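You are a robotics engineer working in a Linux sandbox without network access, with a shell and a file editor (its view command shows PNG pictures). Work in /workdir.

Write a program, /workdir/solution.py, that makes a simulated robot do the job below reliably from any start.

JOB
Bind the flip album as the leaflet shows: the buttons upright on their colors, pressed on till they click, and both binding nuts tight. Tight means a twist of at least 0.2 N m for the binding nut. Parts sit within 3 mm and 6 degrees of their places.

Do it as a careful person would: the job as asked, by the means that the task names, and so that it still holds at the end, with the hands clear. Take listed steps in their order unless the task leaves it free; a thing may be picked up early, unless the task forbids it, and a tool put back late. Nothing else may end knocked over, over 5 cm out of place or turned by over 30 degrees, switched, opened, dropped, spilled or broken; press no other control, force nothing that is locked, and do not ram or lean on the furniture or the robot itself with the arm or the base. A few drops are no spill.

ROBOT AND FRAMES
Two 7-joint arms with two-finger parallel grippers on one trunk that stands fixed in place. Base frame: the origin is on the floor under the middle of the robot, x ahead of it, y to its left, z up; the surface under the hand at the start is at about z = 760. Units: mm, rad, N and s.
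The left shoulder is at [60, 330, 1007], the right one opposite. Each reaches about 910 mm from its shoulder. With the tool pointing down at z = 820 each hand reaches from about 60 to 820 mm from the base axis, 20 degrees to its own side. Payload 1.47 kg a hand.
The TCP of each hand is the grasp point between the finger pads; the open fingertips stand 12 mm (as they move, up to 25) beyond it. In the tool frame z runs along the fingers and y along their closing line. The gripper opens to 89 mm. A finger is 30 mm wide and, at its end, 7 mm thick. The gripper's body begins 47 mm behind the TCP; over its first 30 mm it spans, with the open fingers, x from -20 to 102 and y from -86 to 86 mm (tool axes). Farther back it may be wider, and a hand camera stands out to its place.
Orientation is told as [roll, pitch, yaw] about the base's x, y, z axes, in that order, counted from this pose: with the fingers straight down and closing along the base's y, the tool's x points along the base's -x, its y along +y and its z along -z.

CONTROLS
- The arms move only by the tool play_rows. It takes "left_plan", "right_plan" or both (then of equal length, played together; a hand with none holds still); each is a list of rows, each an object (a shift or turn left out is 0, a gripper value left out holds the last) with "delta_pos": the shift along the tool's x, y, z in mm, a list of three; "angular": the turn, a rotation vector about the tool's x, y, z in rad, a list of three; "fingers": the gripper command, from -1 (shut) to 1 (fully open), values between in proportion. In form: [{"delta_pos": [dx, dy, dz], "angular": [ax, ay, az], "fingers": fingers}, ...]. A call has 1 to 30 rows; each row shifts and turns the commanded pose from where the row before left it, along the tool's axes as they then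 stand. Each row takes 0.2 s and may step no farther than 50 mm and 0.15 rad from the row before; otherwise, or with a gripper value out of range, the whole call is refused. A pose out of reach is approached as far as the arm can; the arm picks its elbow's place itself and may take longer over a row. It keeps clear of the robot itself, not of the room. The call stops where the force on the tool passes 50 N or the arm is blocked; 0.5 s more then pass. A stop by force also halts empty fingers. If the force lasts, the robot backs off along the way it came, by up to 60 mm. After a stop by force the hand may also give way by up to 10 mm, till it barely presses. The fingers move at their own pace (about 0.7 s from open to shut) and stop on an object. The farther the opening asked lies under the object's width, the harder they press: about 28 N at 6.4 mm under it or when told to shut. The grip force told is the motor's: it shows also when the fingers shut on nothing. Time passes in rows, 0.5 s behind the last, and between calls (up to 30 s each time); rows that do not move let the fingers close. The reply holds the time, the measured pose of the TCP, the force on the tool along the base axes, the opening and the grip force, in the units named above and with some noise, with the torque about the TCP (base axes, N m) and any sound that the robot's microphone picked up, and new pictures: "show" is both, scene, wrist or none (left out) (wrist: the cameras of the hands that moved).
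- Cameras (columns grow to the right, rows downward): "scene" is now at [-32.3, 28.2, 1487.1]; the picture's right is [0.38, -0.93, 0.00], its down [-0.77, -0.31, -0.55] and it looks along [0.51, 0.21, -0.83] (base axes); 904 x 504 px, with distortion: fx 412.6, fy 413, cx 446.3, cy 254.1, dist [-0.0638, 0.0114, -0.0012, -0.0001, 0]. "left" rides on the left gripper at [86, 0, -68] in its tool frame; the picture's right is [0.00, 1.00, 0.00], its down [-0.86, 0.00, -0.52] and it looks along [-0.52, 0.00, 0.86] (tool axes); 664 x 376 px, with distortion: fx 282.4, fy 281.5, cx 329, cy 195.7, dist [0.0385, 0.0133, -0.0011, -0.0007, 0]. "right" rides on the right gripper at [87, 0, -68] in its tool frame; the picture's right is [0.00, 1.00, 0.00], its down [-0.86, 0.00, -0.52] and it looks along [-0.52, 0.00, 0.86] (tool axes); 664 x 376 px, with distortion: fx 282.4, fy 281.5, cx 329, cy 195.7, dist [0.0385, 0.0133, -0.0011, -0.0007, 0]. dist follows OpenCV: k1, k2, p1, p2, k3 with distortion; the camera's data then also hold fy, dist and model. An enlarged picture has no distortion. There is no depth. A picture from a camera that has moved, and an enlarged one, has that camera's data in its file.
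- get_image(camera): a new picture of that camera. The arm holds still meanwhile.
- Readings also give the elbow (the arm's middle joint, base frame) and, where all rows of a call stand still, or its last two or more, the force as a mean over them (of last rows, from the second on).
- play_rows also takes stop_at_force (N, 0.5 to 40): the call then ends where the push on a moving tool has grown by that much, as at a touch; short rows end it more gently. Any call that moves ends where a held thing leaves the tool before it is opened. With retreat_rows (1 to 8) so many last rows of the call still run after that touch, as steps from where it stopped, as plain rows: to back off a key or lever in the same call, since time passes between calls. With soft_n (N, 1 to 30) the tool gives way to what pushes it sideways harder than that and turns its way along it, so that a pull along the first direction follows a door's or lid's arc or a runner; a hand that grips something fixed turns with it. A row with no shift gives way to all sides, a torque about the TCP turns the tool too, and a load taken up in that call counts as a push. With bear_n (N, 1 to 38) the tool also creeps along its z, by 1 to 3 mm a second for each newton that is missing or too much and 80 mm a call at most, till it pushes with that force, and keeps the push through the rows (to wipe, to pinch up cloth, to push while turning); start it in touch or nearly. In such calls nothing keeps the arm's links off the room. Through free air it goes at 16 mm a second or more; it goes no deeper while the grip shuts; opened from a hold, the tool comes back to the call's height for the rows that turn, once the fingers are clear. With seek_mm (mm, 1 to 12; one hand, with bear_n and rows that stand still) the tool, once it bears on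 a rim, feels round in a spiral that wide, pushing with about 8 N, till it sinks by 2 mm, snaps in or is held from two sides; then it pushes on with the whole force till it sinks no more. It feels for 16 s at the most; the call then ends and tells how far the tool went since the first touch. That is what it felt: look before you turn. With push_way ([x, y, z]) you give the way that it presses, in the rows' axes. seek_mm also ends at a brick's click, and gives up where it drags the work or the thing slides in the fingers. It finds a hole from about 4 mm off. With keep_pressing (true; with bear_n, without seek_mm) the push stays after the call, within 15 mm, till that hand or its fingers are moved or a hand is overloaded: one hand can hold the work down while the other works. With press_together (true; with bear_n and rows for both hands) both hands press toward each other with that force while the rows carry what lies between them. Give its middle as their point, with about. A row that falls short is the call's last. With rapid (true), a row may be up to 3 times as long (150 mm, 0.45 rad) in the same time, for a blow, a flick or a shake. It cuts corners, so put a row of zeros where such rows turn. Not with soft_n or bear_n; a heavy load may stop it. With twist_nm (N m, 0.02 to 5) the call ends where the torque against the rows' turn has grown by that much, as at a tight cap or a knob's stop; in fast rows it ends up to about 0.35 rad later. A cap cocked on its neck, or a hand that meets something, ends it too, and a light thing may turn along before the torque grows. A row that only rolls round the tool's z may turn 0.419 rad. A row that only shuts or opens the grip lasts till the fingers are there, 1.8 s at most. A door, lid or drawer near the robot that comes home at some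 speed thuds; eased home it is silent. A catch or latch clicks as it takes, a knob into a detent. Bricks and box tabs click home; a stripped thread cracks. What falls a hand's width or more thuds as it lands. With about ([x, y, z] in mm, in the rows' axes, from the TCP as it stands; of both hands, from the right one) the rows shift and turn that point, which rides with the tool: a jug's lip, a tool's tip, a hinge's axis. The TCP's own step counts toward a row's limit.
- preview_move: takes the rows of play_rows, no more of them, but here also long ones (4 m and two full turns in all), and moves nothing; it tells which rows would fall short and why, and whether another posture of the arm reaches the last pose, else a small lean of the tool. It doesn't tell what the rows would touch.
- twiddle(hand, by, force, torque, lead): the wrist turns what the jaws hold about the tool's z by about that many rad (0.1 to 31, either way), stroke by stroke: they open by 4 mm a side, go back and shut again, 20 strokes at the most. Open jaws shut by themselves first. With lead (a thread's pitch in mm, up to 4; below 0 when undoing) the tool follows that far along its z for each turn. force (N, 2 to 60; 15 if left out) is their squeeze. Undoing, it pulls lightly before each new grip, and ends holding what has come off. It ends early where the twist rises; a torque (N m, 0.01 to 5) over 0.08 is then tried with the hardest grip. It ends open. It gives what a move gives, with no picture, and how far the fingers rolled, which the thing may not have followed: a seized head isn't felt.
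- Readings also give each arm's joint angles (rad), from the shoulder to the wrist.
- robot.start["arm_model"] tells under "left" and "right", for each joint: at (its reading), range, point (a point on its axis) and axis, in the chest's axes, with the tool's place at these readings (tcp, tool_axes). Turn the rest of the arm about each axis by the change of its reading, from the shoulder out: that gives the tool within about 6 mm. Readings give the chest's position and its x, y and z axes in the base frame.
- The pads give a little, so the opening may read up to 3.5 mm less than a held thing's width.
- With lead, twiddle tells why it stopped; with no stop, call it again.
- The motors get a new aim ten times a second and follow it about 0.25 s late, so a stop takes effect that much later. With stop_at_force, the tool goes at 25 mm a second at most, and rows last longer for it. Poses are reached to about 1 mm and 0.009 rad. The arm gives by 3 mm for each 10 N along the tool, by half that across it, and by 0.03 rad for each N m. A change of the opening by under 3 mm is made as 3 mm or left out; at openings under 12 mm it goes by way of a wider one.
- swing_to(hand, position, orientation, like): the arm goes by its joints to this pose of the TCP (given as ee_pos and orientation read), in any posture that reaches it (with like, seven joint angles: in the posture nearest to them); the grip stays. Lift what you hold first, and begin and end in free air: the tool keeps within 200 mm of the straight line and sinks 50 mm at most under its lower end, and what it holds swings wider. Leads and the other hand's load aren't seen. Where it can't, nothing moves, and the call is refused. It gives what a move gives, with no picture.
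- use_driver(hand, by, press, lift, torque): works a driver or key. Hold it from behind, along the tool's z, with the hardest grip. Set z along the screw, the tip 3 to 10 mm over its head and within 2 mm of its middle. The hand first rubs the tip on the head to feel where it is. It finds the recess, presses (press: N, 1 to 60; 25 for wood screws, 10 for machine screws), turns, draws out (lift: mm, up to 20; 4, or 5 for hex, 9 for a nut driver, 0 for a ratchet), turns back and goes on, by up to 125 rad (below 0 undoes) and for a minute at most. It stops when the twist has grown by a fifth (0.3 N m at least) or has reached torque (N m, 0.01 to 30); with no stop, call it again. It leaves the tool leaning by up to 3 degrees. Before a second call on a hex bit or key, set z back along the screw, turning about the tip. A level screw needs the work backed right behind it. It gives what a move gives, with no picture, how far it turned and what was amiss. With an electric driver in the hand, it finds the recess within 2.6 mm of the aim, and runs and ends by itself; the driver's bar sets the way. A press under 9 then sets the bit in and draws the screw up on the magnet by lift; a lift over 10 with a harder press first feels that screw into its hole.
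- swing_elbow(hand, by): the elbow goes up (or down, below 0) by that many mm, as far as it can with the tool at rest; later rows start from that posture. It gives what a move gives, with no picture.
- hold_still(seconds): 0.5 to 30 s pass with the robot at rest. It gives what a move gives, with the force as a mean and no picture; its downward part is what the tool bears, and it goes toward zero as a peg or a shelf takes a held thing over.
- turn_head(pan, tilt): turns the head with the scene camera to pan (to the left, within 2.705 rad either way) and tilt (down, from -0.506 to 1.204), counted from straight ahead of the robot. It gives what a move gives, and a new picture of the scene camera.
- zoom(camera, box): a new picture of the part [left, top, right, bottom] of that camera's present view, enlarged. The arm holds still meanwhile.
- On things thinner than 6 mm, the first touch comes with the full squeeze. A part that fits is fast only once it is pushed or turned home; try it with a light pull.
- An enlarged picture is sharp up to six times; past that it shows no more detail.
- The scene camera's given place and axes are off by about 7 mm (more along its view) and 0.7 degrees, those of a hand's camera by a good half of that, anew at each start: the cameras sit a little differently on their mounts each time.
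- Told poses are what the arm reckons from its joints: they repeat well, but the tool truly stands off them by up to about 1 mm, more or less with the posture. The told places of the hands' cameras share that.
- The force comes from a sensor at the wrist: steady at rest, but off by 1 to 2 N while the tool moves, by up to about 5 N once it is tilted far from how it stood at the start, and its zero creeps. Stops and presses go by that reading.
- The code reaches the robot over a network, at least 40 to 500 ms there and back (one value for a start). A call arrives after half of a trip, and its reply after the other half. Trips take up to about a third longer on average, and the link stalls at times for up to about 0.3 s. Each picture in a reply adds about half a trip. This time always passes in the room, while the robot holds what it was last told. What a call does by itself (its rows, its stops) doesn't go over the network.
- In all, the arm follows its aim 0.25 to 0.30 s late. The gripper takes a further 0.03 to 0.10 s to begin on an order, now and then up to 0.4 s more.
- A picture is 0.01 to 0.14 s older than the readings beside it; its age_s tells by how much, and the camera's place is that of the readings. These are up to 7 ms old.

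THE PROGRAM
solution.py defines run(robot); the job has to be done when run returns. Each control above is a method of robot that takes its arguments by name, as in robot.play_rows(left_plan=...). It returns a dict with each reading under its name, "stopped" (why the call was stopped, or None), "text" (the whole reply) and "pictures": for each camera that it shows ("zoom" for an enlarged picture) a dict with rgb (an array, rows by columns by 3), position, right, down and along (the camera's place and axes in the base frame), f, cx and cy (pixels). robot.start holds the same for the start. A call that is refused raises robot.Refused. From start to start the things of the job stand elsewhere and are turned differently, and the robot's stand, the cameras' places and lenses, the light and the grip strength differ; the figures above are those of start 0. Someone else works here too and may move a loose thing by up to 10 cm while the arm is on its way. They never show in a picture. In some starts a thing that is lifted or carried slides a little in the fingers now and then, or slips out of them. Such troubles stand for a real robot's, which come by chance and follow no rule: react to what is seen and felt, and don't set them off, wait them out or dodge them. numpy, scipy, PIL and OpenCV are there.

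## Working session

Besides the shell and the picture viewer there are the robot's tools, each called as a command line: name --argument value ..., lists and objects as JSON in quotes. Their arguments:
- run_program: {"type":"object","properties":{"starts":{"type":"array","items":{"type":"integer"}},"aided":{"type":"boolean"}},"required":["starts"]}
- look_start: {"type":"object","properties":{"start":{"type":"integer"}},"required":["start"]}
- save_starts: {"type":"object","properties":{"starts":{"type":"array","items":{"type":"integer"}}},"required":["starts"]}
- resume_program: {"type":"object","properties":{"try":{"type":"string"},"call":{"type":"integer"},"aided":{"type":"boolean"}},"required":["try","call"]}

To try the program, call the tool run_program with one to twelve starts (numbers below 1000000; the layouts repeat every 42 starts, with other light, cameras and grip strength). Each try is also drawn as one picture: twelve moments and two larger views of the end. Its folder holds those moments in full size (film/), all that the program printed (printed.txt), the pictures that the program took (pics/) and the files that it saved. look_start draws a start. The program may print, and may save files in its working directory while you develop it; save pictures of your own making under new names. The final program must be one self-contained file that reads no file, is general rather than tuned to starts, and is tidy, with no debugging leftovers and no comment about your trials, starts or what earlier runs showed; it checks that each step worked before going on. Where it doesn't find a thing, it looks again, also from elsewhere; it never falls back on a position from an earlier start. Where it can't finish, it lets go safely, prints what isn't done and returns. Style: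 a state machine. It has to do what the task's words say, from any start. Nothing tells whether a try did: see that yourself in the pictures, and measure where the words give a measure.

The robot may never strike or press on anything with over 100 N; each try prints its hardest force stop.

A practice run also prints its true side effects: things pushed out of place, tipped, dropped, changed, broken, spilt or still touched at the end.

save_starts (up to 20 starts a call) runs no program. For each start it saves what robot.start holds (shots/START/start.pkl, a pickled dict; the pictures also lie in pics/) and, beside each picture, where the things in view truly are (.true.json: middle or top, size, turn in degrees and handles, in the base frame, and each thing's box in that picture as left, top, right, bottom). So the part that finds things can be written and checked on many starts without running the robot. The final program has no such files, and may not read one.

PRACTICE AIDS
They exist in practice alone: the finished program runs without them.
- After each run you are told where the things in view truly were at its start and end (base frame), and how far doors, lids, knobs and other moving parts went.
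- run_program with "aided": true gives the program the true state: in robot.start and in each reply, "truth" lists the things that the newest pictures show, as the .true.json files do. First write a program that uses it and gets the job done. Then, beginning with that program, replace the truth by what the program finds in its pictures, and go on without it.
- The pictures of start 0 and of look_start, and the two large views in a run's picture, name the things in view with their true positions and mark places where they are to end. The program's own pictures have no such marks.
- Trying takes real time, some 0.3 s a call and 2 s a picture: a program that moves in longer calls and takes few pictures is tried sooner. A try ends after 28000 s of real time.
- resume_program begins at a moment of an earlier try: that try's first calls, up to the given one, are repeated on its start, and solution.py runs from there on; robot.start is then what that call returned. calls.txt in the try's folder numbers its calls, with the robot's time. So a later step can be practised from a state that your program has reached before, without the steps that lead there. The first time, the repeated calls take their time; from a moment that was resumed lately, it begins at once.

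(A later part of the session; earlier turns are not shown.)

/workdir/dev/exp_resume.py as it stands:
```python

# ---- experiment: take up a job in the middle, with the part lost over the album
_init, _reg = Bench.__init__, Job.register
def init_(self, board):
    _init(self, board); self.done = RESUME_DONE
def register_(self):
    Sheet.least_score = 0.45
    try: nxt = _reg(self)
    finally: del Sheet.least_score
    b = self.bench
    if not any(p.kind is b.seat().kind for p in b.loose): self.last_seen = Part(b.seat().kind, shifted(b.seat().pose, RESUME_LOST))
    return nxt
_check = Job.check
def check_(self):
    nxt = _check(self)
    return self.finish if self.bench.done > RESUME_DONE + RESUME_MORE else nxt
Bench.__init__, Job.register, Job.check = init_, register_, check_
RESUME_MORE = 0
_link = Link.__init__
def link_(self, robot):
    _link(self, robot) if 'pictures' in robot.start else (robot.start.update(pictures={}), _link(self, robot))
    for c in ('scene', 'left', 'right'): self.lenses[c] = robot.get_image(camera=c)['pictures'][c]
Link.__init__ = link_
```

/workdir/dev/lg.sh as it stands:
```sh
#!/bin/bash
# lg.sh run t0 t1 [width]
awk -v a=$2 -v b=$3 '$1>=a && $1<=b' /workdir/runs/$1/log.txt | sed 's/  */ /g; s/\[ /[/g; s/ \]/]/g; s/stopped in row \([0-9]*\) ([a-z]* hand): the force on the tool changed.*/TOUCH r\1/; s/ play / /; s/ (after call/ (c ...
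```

```bash
cd /workdir; dev/lg.sh 063_start174 0 900 210 | grep -v sightings | head -120
```

```text
 247.4 SURVEY step -1 (c 0)
 251.7 c1 l 12 [331.2 540.1 1059.6] [0. 0. 2.53] F [0.1 -0.1 0.1] w 50.4 0.1 q [-0.4 -0.5 -0.2 2.2 -0.1 1.4 -1.2] 
 252.9 c2 swin l 0 [330.3 539.3 1059.5] [0. 0. 2.53] F [0.2 -0.4 0.] w 50.4 0.0 
 253.8 c3 r 1 [330.2 -539.9 1060.1] [0. -0. -1.8] F [-0.3 0. -0.1] w 88.9 0.1 
 254.6 c4 swin r 0 [330.2 -539.9 1060.] [0. -0. -1.8] F [-0.2 -0.1 -0.2] w 88.9 0.0 
 254.6 pumpkin button 0.98 [46.26 -183.02 8.72] yaw -57.9 lean [-1.8 0.8] tilt 2
 254.6 cat button 0.97 [-104.3 -232.32 7.79] yaw 8.5 lean [-0.6 0.1] tilt 1
 254.6 nut 0.80 [121.91 275.61 13.81] yaw 5.2 lean [2.1 0.8] tilt 2
 254.6 nut 0.81 [61.08 -224.99 18.97] yaw 5.1 lean [-0.7 0.4] tilt 1
 254.6 bat button 0.88 [7.48 -79.79 8.36] yaw -166.8 lean [-1.4 1.7] tilt 2
 254.6 ghost button 0.89 [0.31 -413.19 4.95] yaw 159.4 lean [28.5 0.3] tilt 28
 254.6 REGISTER step 5 (c 9)
 272.1 c10 l 20 [504.5 184.4 896.] [0. -0. 1.57] F [-0.1 -0.1 0.1] w 50.4 0.1 q [0.3 0.1 0. 2.2 -0. 0.9 -1.2] 
 273.3 c11 l 1 [504.5 184.4 895.9] [0. -0. 1.57] F [0. -0.3 -0.2] w 88.4 0.0 
 274.7 c13 l 1 [504.5 184.4 895.9] [0. -0. 1.57] F [0.1 -0.1 0.] w 49.5 0.1 
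 276.1 c15 l 1 [504.5 184.4 895.9] [0. -0. 1.57] F [0.2 -0.4 0.1] w 19.6 0.1 
 279.8 c17 l 5 [534. 203.8 932.3] [0. -0. 1.57] F [0. -0.2 0.] w 69.5 0.1 
 279.8 measure#4 cream page 0.71 shift [-9.86 -3.82 0.12] turn [-0.06 0.16 0.36] [524.1 179.04 796.52] yaw 0.1 lean [-0.1 0.2] | err [0.11 0.04 -0.38] true yaw -90.0 tilt 0
 279.8 CHOOSE step 5 (c 18)
 279.8 SEARCH step 5 (c 18)
 281.6 c19 l 4 [524.2 199.5 955.8] [0. -0. 1.57] F [0.2 -0.1 -0.1] w 69.5 0.1 
 304.5 c21 l 25 [524.3 159.4 955.8] [0. 0. -1.57] F [0.1 -0.2 -0.1] w 69.5 0.0 q [0.4 0.1 -0. 2. 0. 1.1 1.9] 
 304.5 fallen#11 purple page 0.81 shift [-70.19 7.96 -51.82] [453.68 187.12 780.62] yaw -43.5 lean [-55.7 -154.5] | err [0.14 0.31 -0.4] true yaw -87.0 tilt 166
 336.5 c23 l 6 [454.2 167. 906.5] [0. 0. -1.57] F [0.4 -0.5 0.] w 69.5 0.0 
 336.5 measure#12 purple page 0.81 shift [0.07 0.36 0.53] tilt 166 [453.92 187.34 781.57] yaw -53.4 lean [-69.8 -150.9] | err [0.47 0.55 0.53] true yaw -87.0 tilt 166
 336.5 CHOOSE step 5 (c 24)
 336.5 plan purple page right DRAG gap 0 w 10.0 G [6.3 3.43 -30.31] yaw 53.4 lean [-79.5 146.1] tool [454.13 186.86 811.65] yaw 0.0 lean [0. 0.] goal [443.33 197.55 781.86] yaw -53.4 lean [-69.8 -150.9] cpu 2.3
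 336.5 LOOK step 5 (c 24)
 343.5 c25 l 19 [329.3 540.7 1059.6] [0. -0. -0.52] F [0. -0.4 -0.1] w 69.5 0.1 q [-0.1 -0.5 -0.4 2.2 -0.2 1.4 2.2] 
 344.5 c26 swin l 0 [330.2 539.9 1059.9] [0. -0. -0.52] F [-0.1 -0.7 -0.3] w 69.5 0.0 
 349.8 c27 r 23 [493.4 -69.7 896.4] [0.01 -0. 1.57] F [0.1 0. -0.3] w 88.9 0.0 q [-0. 0.2 0.6 2. -0.1 0.9 2.2] 
 350.6 c28 r 1 [493.2 -70.5 896.5] [0. -0. 1.57] F [0. -0.3 -0.3] w 88.9 0.1 
 352.0 c30 r 1 [493.2 -70.5 896.5] [0. -0. 1.57] F [0. -0.3 -0.1] w 49.9 0.0 
 353.4 c32 r 1 [493.2 -70.5 896.6] [0. -0. 1.57] F [0.1 -0.4 -0.2] w 20.0 0.0 
 362.4 c34 r 30 [475.5 149.3 906.6] [0. 0.01 -0.69] F [-0.3 0. -0.3] w 70.4 0.1 q [0.2 0.9 1.1 1.3 -0.8 1.4 -1.2] 
 364.3 c35 r 6 [473.1 187.3 907.8] [0.01 0. -0.] F [-0.1 -0.3 -0.5] w 70.4 0.1 
 364.3 measure#13 purple page 0.72 shift [0.85 1.04 1.58] tilt 167 [454.79 187.98 782.08] yaw -50.5 lean [-66.4 -152.9] | err [1.35 1.18 1.04] true yaw -87.0 tilt 166
 364.3 CHOOSE step 5 (c 36)
 364.3 plan purple page right DRAG gap 0 w 10.0 G [6.23 3.17 -30.39] yaw 50.5 lean [-75.7 148.5] tool [455.73 187.95 811.26] yaw -0.0 lean [0. 0.] goal [444.93 198.64 781.39] yaw -50.5 lean [-66.4 -152.9] cpu 2
 364.3 DRAG step 5 (c 36)
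 369.6 c37 r 6 [455.9 187.3 830.8] [-0. -0. 0.01] F [-0.3 -0.2 0.] w 9.2 0.1 
 372.0 c38 r 9 3.0 [456. 187.5 819.6] [-0. -0. 0.01] F [0.1 -0.2 -0.1] w 9.2 0.1 
 374.3 c39 r 8 3.0 [455.7 187.9 811.5] [-0. -0. -0.] F [-0.1 -0.2 0.5] w 8.8 0.0 TOUCH r8
 376.0 c40 r 5 [448.1 197.1 810.6] [-0. -0.01 -0.] F [2.2 -2.3 4.9] w 9.2 0.1 
 377.3 c41 r 3 [445.8 197.7 831.2] [0. -0. -0.] F [-0.2 0. -0.1] w 8.8 0.1 
 377.3 CHOOSE step 5 (c 41)
 377.3 plan purple page left RELAY gap 6 w 58.0 G [0. 0.93 -22.62] yaw 90.0 lean [-145.6 0.] tool [449.67 197.49 803.49] yaw -82.9 lean [-29.1 8.8] goal [483.83 298.8 824.17] yaw 0.1 lean [74. 0.2] cpu 1.2
 377.3 LOOK step 5 (c 41)
 385.2 c42 r 30 [342.6 -470.6 1048.8] [0. 0. -1.63] F [-0.2 -0.7 0.] w 8.8 0.1 q [-2.1 1.2 2.3 2.2 -0.8 1.8 -1.1] 
 386.6 c43 r 4 [332.8 -539.4 1063.7] [0. -0.01 -1.8] F [-0.3 0.4 -0.2] w 8.8 0.1 
 390.8 c44 swin r 0 [329.9 -539.3 1059.9] [-0. -0. -1.81] F [-0.1 -0.3 -0.4] w 8.8 0.0 
 395.3 c45 l 19 [448.2 178.5 905.9] [-0. -0. -1.44] F [0.2 -0.1 0.] w 69.5 0.1 q [0.3 -0.1 0.1 2.3 0. 0.9 2.1] 
 395.3 measure#14 purple page 0.84 shift [8.39 -9.73 0.2] tilt 166 [453.32 188.91 781.59] yaw -52.1 lean [-67.7 -151.7] | err [-0.14 0.12 -0.44] true yaw -87.0 tilt 166
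 395.3 CHOOSE step 5 (c 46)
 395.3 plan purple page right DRAG gap 0 w 10.0 G [6.45 3.44 -30.52] yaw 52.1 lean [-78.1 146.6] tool [453.63 188.38 811.9] yaw -0.0 lean [-0. -0.] goal [442.83 199.07 781.9] yaw -52.1 lean [-67.7 -151.7] cpu 2
 395.3 LOOK step 5 (c 46)
 402.5 c47 l 19 [329.2 540.5 1060.4] [-0. -0. -0.48] F [0. -0.2 0.] w 69.5 0.0 q [-0.2 -0.5 -0.4 2.2 -0.2 1.4 2.2] 
 403.3 c48 swin l 0 [330.5 540.8 1060.4] [-0. 0. -0.48] F [-0.2 0. -0.3] w 69.5 0.1 
 410.6 c49 r 30 [464.8 140.8 920.7] [0. -0.01 -0.12] F [-0.3 0.2 -0.4] w 70.0 0.1 q [0.7 0.6 0.2 1.4 -0.1 1.2 -2.1] 
 411.8 c50 r 3 [474.4 188.1 906.4] [0. -0. 0.] F [0.1 -0.4 -0.5] w 70.0 0.2 
 411.8 measure#15 purple page 0.76 shift [0.64 1.23 1.8] tilt 167 [454.08 189.69 782.32] yaw -51.9 lean [-67.7 -152.2] | err [0.64 0.89 0.28] true yaw -87.0 tilt 166
 411.8 CHOOSE step 5 (c 51)
 411.8 plan purple page right DRAG gap 0 w 10.0 G [6.22 3.3 -30.42] yaw 51.9 lean [-78.1 147.1] tool [455.01 189.66 811.55] yaw 0.0 lean [0. 0.] goal [444.21 200.35 781.58] yaw -51.9 lean [-67.7 -152.2] cpu 2.2
 411.8 DRAG step 5 (c 51)
 417.2 c52 r 6 [456.8 188.7 833.] [0. -0. -0.] F [0.1 -0.2 0.3] w 9.9 0.1 
 419.5 c53 r 8 3.0 [455.6 188.8 819.2] [0. -0. -0.] F [0. -0.3 -0.5] w 9.9 0.0 
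 421.9 c54 r 9 3.0 [455.3 189.1 810.8] [-0.01 -0.01 -0.] F [-0.2 -0.2 0.1] w 9.9 0.1 TOUCH r9
 423.6 c55 r 5 [448. 198.8 810.] [-0. -0.01 -0.] F [1.9 -1.7 4.4] w 10.3 0.0 
 424.8 c56 r 3 [444.9 199.4 830.] [-0.01 -0. -0.] F [-0.4 -0.6 -0.5] w 9.9 0.0 
 424.8 CHOOSE step 5 (c 56)
 424.8 plan purple page left RELAY gap 6 w 58.0 G [0. 1.8 -21.3] yaw 90.0 lean [-141. 0.] tool [448.62 200.13 802.5] yaw -81.9 lean [-33.5 7.8] goal [483.82 303.4 822.8] yaw 0.1 lean [69.4 0.2] cpu 1.3
 424.8 LOOK step 5 (c 56)
 432.8 c57 r 30 [343.7 -472.3 1044.9] [0. 0.01 -1.63] F [-0.2 -0.1 -0.4] w 9.9 0.1 q [0. -0.6 -0.4 2.3 -0.2 1.4 -1.8] 
 434.2 c58 r 4 [332.9 -541. 1059.2] [-0. 0. -1.8] F [-0.2 -0.2 -0.1] w 9.9 0.0 
 435.1 c59 swin r 0 [330. -539.9 1059.9] [-0. 0. -1.8] F [-0.2 -0.3 0.1] w 9.9 0.0 
 439.6 c60 l 19 [447.1 179.4 905.6] [-0. -0. -1.43] F [0. 0.1 -0.3] w 69.5 0.0 q [0.3 -0.1 0.1 2.3 0. 0.9 2.1] 
 439.6 measure#16 purple page 0.73 shift [8.09 -7.74 0.39] tilt 166 [452.28 192.62 781.98] yaw -52.0 lean [-65.9 -151.8] | err [-0.2 -0.17 -0.06] true yaw -86.0 tilt 166
 439.6 CHOOSE step 5 (c 61)
 439.6 plan purple page right DRAG gap 0 w 10.0 G [6.75 3.68 -30.65] yaw 52.0 lean [-79.1 145.4] tool [452.61 192.12 812.55] yaw -0.0 lean [-0. 0.] goal [441.8 202.81 782.41] yaw -52.0 lean [-65.9 -151.8] cpu 2
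 439.6 LOOK step 5 (c 61)
 447.1 c62 l 19 [329.2 540.3 1060.7] [0. -0. -0.48] F [0.2 -0.1 0.] w 69.5 0.1 q [-0.2 -0.5 -0.4 2.2 -0.2 1.4 2.2] 
 448.0 c63 swin l 0 [330.3 540.6 1060.6] [0. -0. -0.48] F [0.2 0.1 -0.2] w 69.5 0.0 
 455.9 c64 r 30 [466. 144.6 919.7] [0. -0. -0.12] F [-0.1 -0.4 -0.4] w 70.4 0.1 q [0.7 0.6 0.2 1.4 -0.1 1.2 -2.1] 
 457.1 c65 r 3 [474.9 192. 903.6] [-0.01 -0. 0.] F [-0.4 -0.6 -0.4] w 70.4 0.1 
 457.1 measure#17 purple page 0.74 shift [0.78 1.08 1.32] tilt 166 [453.19 193.28 782.27] yaw -50.9 lean [-64.7 -152.7] | err [0.72 0.48 0.23] true yaw -86.0 tilt 166
 457.1 CHOOSE step 5 (c 66)
 457.1 plan purple page right DRAG gap 0 w 10.0 G [6.6 3.5 -30.57] yaw 50.9 lean [-77.7 146.5] tool [453.94 193.23 812.23] yaw -0.0 lean [-0. 0.] goal [443.13 203.92 782.07] yaw -50.9 lean [-64.7 -152.7] cpu 2.
 457.1 DRAG step 5 (c 66)
 462.3 c67 r 5 [453.4 192.3 832.8] [0. 0. -0.] F [0.2 0. -0.2] w 10.3 0.1 
 464.6 c68 r 8 3.0 [454.3 192.6 821.] [0. 0. -0.] F [-0.1 -0.3 -0.1] w 10.3 0.2 
 466.8 c69 r 8 3.0 [454.5 193.1 810.7] [0. 0. -0.] F [-0.2 0.1 2.1] w 10.3 0.2 
 468.5 c70 r 5 [447.1 201.5 810.1] [0. -0.01 -0.01] F [2.3 -2.3 4.] w 10.8 0.1 
 469.9 c71 r 4 [443.7 202.9 831.8] [0. -0.01 -0.01] F [0.4 0. -0.5] w 10.3 0.1 
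 469.9 CHOOSE step 5 (c 71)
 469.9 plan purple page left RELAY gap 6 w 58.0 G [0. 0.09 -21.38] yaw 90.0 lean [-145.6 0.] tool [447.94 201.97 802.81] yaw -81.2 lean [-28.9 8.6] goal [483.83 298.8 824.17] yaw 0.1 lean [74. 0.2] cpu 1.2
 469.9 LOOK step 5 (c 71)
 477.9 c72 r 30 [343.7 -471.1 1045.9] [-0. 0. -1.63] F [-0.4 0. -0.5] w 10.3 0.0 q [-0. -0.6 -0.3 2.3 -0.2 1.4 -1.8] 
 480.1 c73 r 4 [333. -540.6 1059.] [-0. 0. -1.8] F [-0.2 -0.4 0.] w 10.3 0.1 
 480.9 c74 swin r 0 [330. -539.3 1060.1] [-0. 0. -1.8] F [0.2 -0.5 -0.5] w 10.3 0.1 
 485.4 c75 l 19 [445.6 183. 906.9] [0. 0. -1.42] F [0.3 0. 0.] w 69.5 0.1 q [0.3 -0.1 0.1 2.3 0. 0.9 2.1] 
 485.4 measure#18 purple page 0.74 shift [8.68 -9.08 -0.03] tilt 165 [451.8 194.84 782.04] yaw -49.8 lean [-61.8 -153.] | err [0.3 0.04 -0.98] true yaw -85.0 tilt 165
 485.4 CHOOSE step 5 (c 76)
 485.4 plan purple page right DRAG gap 0 w 10.0 G [7. 3.7 -30.52] yaw 49.8 lean [-77. 146.] tool [452.12 194.42 812.76] yaw 0.0 lean [-0. 0.] goal [441.3 205.11 782.62] yaw -49.8 lean [-61.8 -153.] cpu 2.3
 485.4 LOOK step 5 (c 76)
 492.9 c77 l 19 [329.7 539.5 1060.1] [-0. 0. -0.48] F [0.4 0. -0.3] w 69.5 0.2 q [-0.2 -0.5 -0.4 2.2 -0.2 1.4 2.2] 
 493.9 c78 swin l 0 [330.3 540.8 1060.] [-0. 0. -0.48] F [0.1 0. 0.] w 69.5 0.0 
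 501.0 c79 r 30 [466.3 146.1 921.8] [-0.01 -0. -0.12] F [0.3 -0.3 0.] w 70.4 0.1 q [0.7 0.6 0.3 1.4 -0.2 1.2 -2.1] 
 502.4 c80 r 3 [475.4 193.7 908.6] [0. -0. -0.01] F [0.3 -0.6 -0.5] w 70.4 0.0 
 502.4 measure#19 purple page 0.73 shift [0.34 1.13 1.75] tilt 165 [452.25 195.63 782.98] yaw -50.5 lean [-63.1 -152.8] | err [0.76 0.84 -0.05] true yaw -85.0 tilt 165
 502.4 CHOOSE step 5 (c 81)
 502.4 plan purple page right DRAG gap 0 w 10.0 G [6.87 3.67 -30.59] yaw 50.5 lean [-77.8 145.8] tool [453.16 195.6 812.54] yaw 0.0 lean [0. 0.] goal [442.34 206.29 782.48] yaw -50.5 lean [-63.1 -152.8] cpu 2.3
 502.4 DRAG step 5 (c 81)
 507.9 c82 r 6 [452.7 194.9 831.5] [-0. 0. 0.] F [0. -0.4 -0.8] w 9.2 0.0 
 510.4 c83 r 9 3.0 [453. 195. 819.9] [0. 0. 0.] F [0. -0.7 -0.5] w 9.2 0.0 
 513.3 c84 r 9 3.0 [453.5 195.3 811.] [0. 0. 0.] F [0. -0.3 0.6] w 9.2 0.0 TOUCH r9
 515.0 c85 r 5 [444.7 204.9 810.2] [0. -0. -0.] F [2.6 -1.3 3.6] w 9.2 0.1 
 516.5 c86 r 4 [442.5 205.7 832.8] [-0. 0. 0.] F [0. 0. -0.1] w 9.2 0.1 
 516.5 CHOOSE step 5 (c 86)
 516.5 plan purple page left RELAY gap 6 w 58.0 G [0. 0.09 -21.38] yaw 90.0 lean [-145.6 0.] tool [447.35 204.31 803.17] yaw -80.4 lean [-28.7 8.8] goal [483.83 298.8 824.17] yaw 0.1 lean [74. 0.2] cpu 1.2
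 516.5 LOOK step 5 (c 86)
```

```bash
cd /workdir; ls; wc -l src/*; cat build.sh; cat dev/res.sh
```

```text
build.sh
dev
pics
runs
shots
solution.py
src
start0
    76 src/00_head.py
    66 src/10_geometry.py
    93 src/15_outline.py
   182 src/20_view.py
   247 src/30_parts.py
   120 src/35_bench.py
   305 src/40_survey.py
   339 src/50_hand.py
   189 src/60_plan.py
   562 src/70_job.py
  2179 total
#!/bin/bash
cd /workdir
cat src/[0-9]*.py > solution.py
[ "$1" = final ] || cat dev/wrap.py >> solution.py
python -c "import ast;ast.parse(open('solution.py').read())"
#!/bin/bash
cd /workdir; ./build.sh; cat dev/exp_resume.py >> solution.py; echo "RESUME_DONE, RESUME_LOST = $1, ($2, $3, 30)" >> solution.py
```

```bash
cd /workdir; cat src/50*.py 2>/dev/null | head -700; ls src
```

```text
# ---------------------------------------------------------------- the robot

def fingertip(opening):
    """How far the fingertips stand beyond the TCP."""
    return np.sqrt(55 ** 2 - (opening / 2 - 9) ** 2) - 30.04


def finger_command(opening):
    return float(np.clip(2 * opening / FULL_OPENING - 1, -1, 1))


def finger_outline(opening):
    """The fingers' edges that the hand camera sees, in the tool frame."""
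    z, edges = fingertip(opening) - 0.18 * ((opening - 20) / 69) ** 2, []
    for s in (-1, 1):
        y = s * (opening / 2 + 0.06)
        edges += [line((14.6, y + s * 2.5, z - 0.33), (14.6, y + s * 6, z - 0.33), 0.5),
                  line((16, y + s * 6.85, z - 3), (16, y + s * 6.85, z - 13), 0.7),
                  line((-11, y, z - 0.53), (11, y, z - 0.53), 1.0),
                  line((-14.86, y, z - 6), (-14.86, y, z - 32), 1.0),
                  line((7.66, y + s * 13.87, z - 5.19), (7.66, y + s * 13.87, z - 14.19), 0.7),
                  line((7.66, y + s * 8, z - 3.19), (7.66, y + s * 10.5, z - 3.19), 0.4)]
    return joined(*edges)


@lru_cache(None)
def gripper_body(width, opening):
    """Points on the gripper's underside, in the tool frame, as it goes from opening to width."""
    z, inner, outer = fingertip(width), width / 2, opening / 2
    side = np.vstack([
        lattice(span(-15.5, 15.5, 2.5), span(inner + 0.5, outer + 6.8, 2.5), [z]),
        lattice([-15.5, 15.5], [inner + 0.5, outer + 6.8], span(z - 4, z - 40, 4)),
        lattice([-15.5, 15.5], span(inner + 0.5, outer + 20, 5), span(z - 44, -47, 5)),
        lattice(span(-8, 8, 4), [outer + 10.5, outer + 14], [z - 5]),
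        *(lattice(span(-15, 15, 5), span(outer + near, outer + far, 5), [z - rise])
          for near, far, rise in ((0, 20, 41), (20, 32, 50), (32, 53, 60)))])
    return np.vstack([side, side * (1, -1, 1), lattice(span(-28, 28, 6), span(-54, 54, 6), [-47]),
                      lattice(span(30, 104, 6), span(-30, 30, 6), [-55]),
                      lattice([-50, 50, 104], [-50, 50], [-100]), lattice([-60], span(-45, 45, 10), span(-100, -320, 12))])


def tool_at(place, yaw, lean=(0, 0, 0)):
    return pose(place, lean) @ level(0, 0, 0, yaw) @ DOWN


def heading(tool):
    return yaw_of(tool @ DOWN)


def tool_tilt(tools):
    return np.arccos(np.clip(-tools[..., 2, 2], -1, 1))


def screwing(tool, axis, by, step):
    """The tool's poses as it turns a nut down an upright post through this point."""
    return [raised(turned(tool, axis, -turn * UP), -turn * THREAD_PITCH / (2 * np.pi)) for turn in span(0, by, step)[1:]]


class Link:
    """The robot's controls; keeps the latest readings and the sounds heard."""

    def __init__(self, robot):
        self.robot, self.now = robot, dict(robot.start)
        self.lenses = dict(robot.start['pictures'])
        self.heard = ''

    def call(self, control, **arguments):
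        try:
            reply = getattr(self.robot, control)(**arguments)
        except self.robot.Refused as refusal:
            raise Setback(f'{control} was refused: {refusal}') from refusal
        self.now.update(reply)
        self.heard += str(reply.get('heard') or '')
        return reply

    def zoom(self, camera, camera_pose, points):
        """An enlarged picture of the part of a camera's view that holds these points."""
        lens = self.lenses[camera]
        size = np.array(lens['rgb'].shape[1::-1])
        d = moved(np.linalg.inv(camera_pose), points)
        ray = np.clip(d[:, :2] / np.maximum(d[:, 2:], 1.0), -1.5, 1.5)
        uv = ray * (1 + lens['dist'][0] * (ray * ray).sum(1, keepdims=True)) * lens['f'] + (lens['cx'], lens['cy'])
        extent = size * np.clip((np.ptp(uv, axis=0) / size).max(), 1 / 6, 1)
        corner = np.clip((uv.min(0) + uv.max(0) - extent) / 2, 0, size - extent)
        return self.call('zoom', camera=camera, box=[int(v) for v in (*corner, *(corner + extent))])['pictures']['zoom']


Load = namedtuple('Load', 'kind pose width')  # a held part, with its pose in the tool frame


class Hand:
    """One arm with its gripper and camera."""

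    def __init__(self, link, name):
        self.link, self.name = link, name
        self.side = 1 if name == 'left' else -1
        self.shoulder = SHOULDER * (1, self.side, 1)
        self.mount = pose(CAMERA_PLACE, (0, -CAMERA_TILT, 0)) @ level(0, 0, 0, np.pi / 2)
        self.calibrated = False
        self.aim = self.pose    # where the tool should stand, given what it was last told
        self.load = self.lost = None
        self.unreached = []     # poses that the arm has fallen short of; those near them are taken to be out of reach

    def reading(self, name):
        return self.link.now[f'{self.name}_{name}']

    @property
    def pose(self):
        return pose(self.reading('ee_pos'), Rotation.from_euler('xyz', self.reading('orientation')).as_rotvec()) @ DOWN

    @property
    def opening(self):
        return self.reading('gripper_width')

    @property
    def force(self):
        return np.array(self.reading('ft_force'))

    @property
    def push(self):
        return self.force[2]

    @property
    def twist(self):
        return self.reading('torque')[2]

    @property
    def wound(self):
        """Whether the shoulder or the forearm has turned round toward the end of its range."""
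        return np.abs(self.reading('joint angles'))[[0, 4]].max() > 2

    @property
    def carried(self):
        return Part(self.load.kind, self.pose @ self.load.pose)

    def body(self, opening=None):
        """Points on the gripper, as it goes to that opening, and on its load, in the tool frame."""
        points = gripper_body(*sorted((round(self.opening), round(opening or self.opening))))
        return np.vstack([points, moved(self.load.pose, self.load.kind.body[::5])]) if self.load else points

    def fingertips(self):
        """Points on the ends of the fingers."""
        points = self.body()
        return moved(self.pose, points[points[:, 2] > points[:, 2].max() - 1])

    def bearing(self, tool):
        wrist = moved(tool, (0, 0, -WRIST_LENGTH)) - self.shoulder
        return np.arctan2(wrist[1], wrist[0])

    def roll(self, tool):
        """Where the last joint stands in its range at this pose, counted like the yaw."""
        return wrapped(heading(tool) + np.pi - self.bearing(tool))

    def present_roll(self):
        joint = self.side * self.reading('joint angles')[6]
        return joint + wrapped(self.roll(self.pose) - joint)

    def reaches(self, tool):
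        wrist = moved(tool, (0, 0, -WRIST_LENGTH))
        arm = (wrist - self.shoulder) @ tool[:3, :3]
        return (np.hypot(np.hypot(*arm[:2]) - SHOULDER_OFFSET, arm[2]) <= ARM_LENGTH and np.linalg.norm(arm) >= FOLDED_LENGTH
                and wrist[0] >= TRUNK_X and abs(self.roll(tool)) <= MAX_ROLL
                and not any(apart(tool, T) < 80 and np.sum(tool[:3, :3] * T[:3, :3]) > 2.8 for T in self.unreached))

    def at_ease(self, tool):
        """Whether the wrist stays well within its range; it allows a steep lean only toward the side."""
        roll = abs(self.roll(tool))
        return roll < 2.1 and (roll > 1.45 or tool_tilt(tool) < MOST_TOOL_TILT)

    def rest_pose(self):
        place = PARK * (1, self.side, 1)
        return tool_at(place, np.clip(self.present_roll(), -2, 2) - np.pi + self.bearing(tool_at(place, 0)))

    def way(self, goal, step):
        """Poses on the straight way to goal; the hand turns the way round that its last joint allows."""
        start = self.aim
        turn, sweep = wrapped(heading(goal) - heading(start)), wrapped(self.bearing(goal) - self.bearing(start))
        if abs(turn - sweep) > 0.3:
            turn = self.roll(goal) - self.present_roll() + sweep
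        shift, lean = goal[:3, 3] - start[:3, 3], lean_of(start @ DOWN)
        tip = lean_of(goal @ DOWN) - lean
        n = int(max(np.linalg.norm(shift) / step, (abs(turn) + np.linalg.norm(tip)) / 0.14)) + 1
        return [tool_at(start[:3, 3] + t * shift, heading(start) + t * turn, lean + t * tip)
                for t in np.arange(1, n + 1) / n]

    def play(self, poses, opening=None, **limit):
        """Moves through the poses, or up to a limit of the force; returns whether it met that."""
        rows, last = [], self.aim
        for goal in poses:
            jump = goal[:3, 3] - last[:3, 3]
            for share in np.linspace(1, 0, int(np.linalg.norm(jump) / 45) + 2)[1:]:
                reached = shifted(goal, -share * jump)
                step, last = np.linalg.inv(last) @ reached, reached
                rows.append({'delta_pos': step[:3, 3].tolist(), 'angular': turn_of(step).tolist()})
        if opening is not None:
            rows[0]['fingers'] = finger_command(opening)
        for first in range(0, len(rows), 30):
            stopped = self.link.call('play_rows', **{f'{self.name}_plan': rows[first:first + 30]}, **limit)['stopped']
            self.aim = self.pose
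            if self.load and not self.holds(self.load.width):
                self.lost, self.load = self.carried, None
                raise Setback(f'the {self.lost.kind.name} slipped out of the fingers')
            if stopped and limit and 'force' in stopped:
                return True
            if stopped:
                raise Setback(stopped)
        miss = np.linalg.inv(last) @ self.pose
        if np.linalg.norm(miss[:3, 3]) > 15:
            self.unreached += [] if self.wound else [last]
            raise Setback(f'the {self.name} arm fell short')
        if np.linalg.norm(miss[:3, 3]) < 2.5 and np.linalg.norm(turn_of(miss)) < 0.02:
            self.aim = last @ pose(0.4 * miss[:3, 3], 0.3 * turn_of(miss))
        return False

    def go(self, goal, step=25.0, **limit):
        return self.play(self.way(goal, step), **limit)

    def travel(self, goal, relief, opening=None):
        """Goes over everything in the way, and ends at goal or as far over it as keeps it clear."""
        if self.reading('joint angles')[1] < LOW_ELBOW and not self.wound:
            self.link.call('swing_elbow', hand=self.name, by=200)
        body = self.body(opening)
        poses = [shifted(T, -relief.board[:3, 0] * relief.overreach(moved(T, body)))
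                 for T in (self.aim, *self.way(goal, 25.0))]
        lifts = [max(0, CLEARANCE - relief.room(points, 8), LOWEST_TRAVEL - points[:, 2].min())
                 for points in (moved(T, body) for T in poses)]
        lifts = np.array(lifts) + [T[2, 3] for T in poses]
        ridge = np.minimum(np.maximum.accumulate(lifts), np.maximum.accumulate(lifts[::-1])[::-1])
        heights = [*maximum_filter1d(ridge, 3), ridge[-1]]  # it is up a step early, and stays up a step longer
        self.play([raised(T, z - T[2, 3]) for T, z in zip([*poses, poses[-1]], heights)], opening)

    def straighten(self):
        """Swings to the place of rest from near by, into the posture from which the arm reaches out best."""
        rest = self.rest_pose()
        if np.linalg.norm(self.pose[:3, 3] - rest[:3, 3]) > 150:
            raise Setback(f'the {self.name} arm does not get to its place of rest')
        with suppress(Setback):
            self.link.call('swing_to', hand=self.name, position=rest[:3, 3].tolist(), orientation=[0, 0, float(heading(rest))],
                           like=[*POSTURE, float(self.side * self.roll(rest))])
        self.aim = self.pose

    def approach(self, goal, up, heights, touch=TOUCH):
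        """Comes down along up toward goal, righting itself at each of these heights, till it touches
        something. Returns the height at which it ends."""
        free = self.push
        for height in heights:
            ahead = (self.pose[:3, 3] - goal[:3, 3]) @ up - height
            touched = self.go(shifted(goal, height * up), np.clip(ahead / 8, 0.7, 5.0), stop_at_force=touch)
            if touched or self.push - free > touch / 2:
                break
        return (self.pose[:3, 3] - goal[:3, 3]) @ up

    def coax(self, free):
        """Presses lightly on what the load has caught on, and gives way to the side to which that pushes it,
        till the force is back at free. Returns how far it has given way."""
        start = goal = raised(self.aim, GIVE * (self.push - free[2] - TOUCH - 1))
        for _ in range(5):
            self.go(goal, 1.0)
            force = self.force - free
            if force[2] < 1:
                break
            goal = shifted(goal, force * (1, 1, 0) * 0.6 / max(0.6, np.hypot(*force[:2])))
        return goal[:3, 3] - start[:3, 3]

    def ease(self, free=0.0):
        """Backs off till the push is no longer much over free."""
        for _ in range(3):
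            if self.push - free > TOUCH:
                self.go(raised(self.aim, GIVE * (self.push - free - 1)))

    def grip(self, opening):
        self.link.call('play_rows', **{f'{self.name}_plan': [{'fingers': finger_command(opening)}]})

    def twiddle(self, by):
        """Turns a nut down stroke by stroke, by so many rad or till it meets its seat."""
        self.link.call('twiddle', hand=self.name, by=by, torque=0.08, lead=THREAD_PITCH)
        self.aim = self.pose

    def wrench(self, axis, width):
        """Turns a nut with the hardest grip, a little at a time, till it resists enough or turns out to run
        free. Returns the greatest twist felt."""
        free, twists = self.twist, [0.0]
        self.grip(0)
        for tool in screwing(self.aim, axis, 1.5, 0.08) if self.holds(width) else ():
            self.play([tool])
            twists.append(self.twist - free)
            if twists[-1] > NUT_TWIST or (len(twists) > 4 and max(twists) < 0.05):
                break
        return max(twists)

    def holds(self, width):
        return width - 4 < self.opening < width + 4

    def release(self):
        """Lets go of the load, and returns it as it lies."""
        part, width = self.carried, self.load.width
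        self.load = None
        self.grip(width + RELEASE)
        return part

    def sighting_poses(self, tools, points, room):
        """Those of the tool's poses at which the camera sees these points with so much room past the hand."""
        body = cKDTree(self.body())
        for tool in tools:
            ahead = moved(np.linalg.inv(tool @ self.mount), points)
            rays = moved(self.mount, np.linspace(0.3 * ahead, ahead, 40))
            if np.all(np.abs(ahead[:, :2]) < np.multiply((1.0, 0.55), ahead[:, 2:])) and body.query(rays)[0].min() > room:
                yield tool

    def view(self, points, margin):
        """An enlarged picture of these points, with a margin round them."""
        corners = np.vstack([points + side for side in ring(margin, 8)])
        picture = self.link.zoom(self.name, self.pose @ self.mount, corners)
        return View(picture, self.pose @ self.mount)

    def view_past(self, points, margin):
        """The same of things beyond the fingers: what those hide is left out."""
        view, y, z = self.view(points, margin), self.opening / 2, fingertip(self.opening)
        finger = np.vstack([lattice([-15.5, 16.5], [y, y + 7.5], [z, z - 50]), lattice([-8, 8], [y + 15], [z - 3, z - 50])])
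        for side in (-1, 1):
            view.hide(moved(self.pose, finger * (1, side, 1)))
        return view

    def calibrate(self):
        """Finds how the camera truly sits on the hand from the look of the fingers."""
        views = []
        for opening in (FULL_OPENING, 50, 20):
            self.grip(opening)
            outline = finger_outline(self.opening)
            views.append(self.view(moved(self.pose, outline[0]), 12))
            views[-1].outline, views[-1].camera = outline, self.mount
        fits = [refine(views, lambda view, _: view.outline, pose(guess), (4, 4, 4, 0.005, 0.005, 0.005),
                       (8, 7, 6, 4, 2.5, 1.5, 0.8, 0.5)) for guess in product((-6, 0, 6), repeat=3)]
        seen, score = max(fits, key=lambda fit: fit[1])
        if score < 0.6:
            raise Setback(f'the {self.name} camera does not show its fingers clearly')
        self.mount, self.calibrated = np.linalg.inv(seen) @ self.mount, True


00_head.py
10_geometry.py
15_outline.py
20_view.py
30_parts.py
35_bench.py
40_survey.py
50_hand.py
60_plan.py
70_job.py
```

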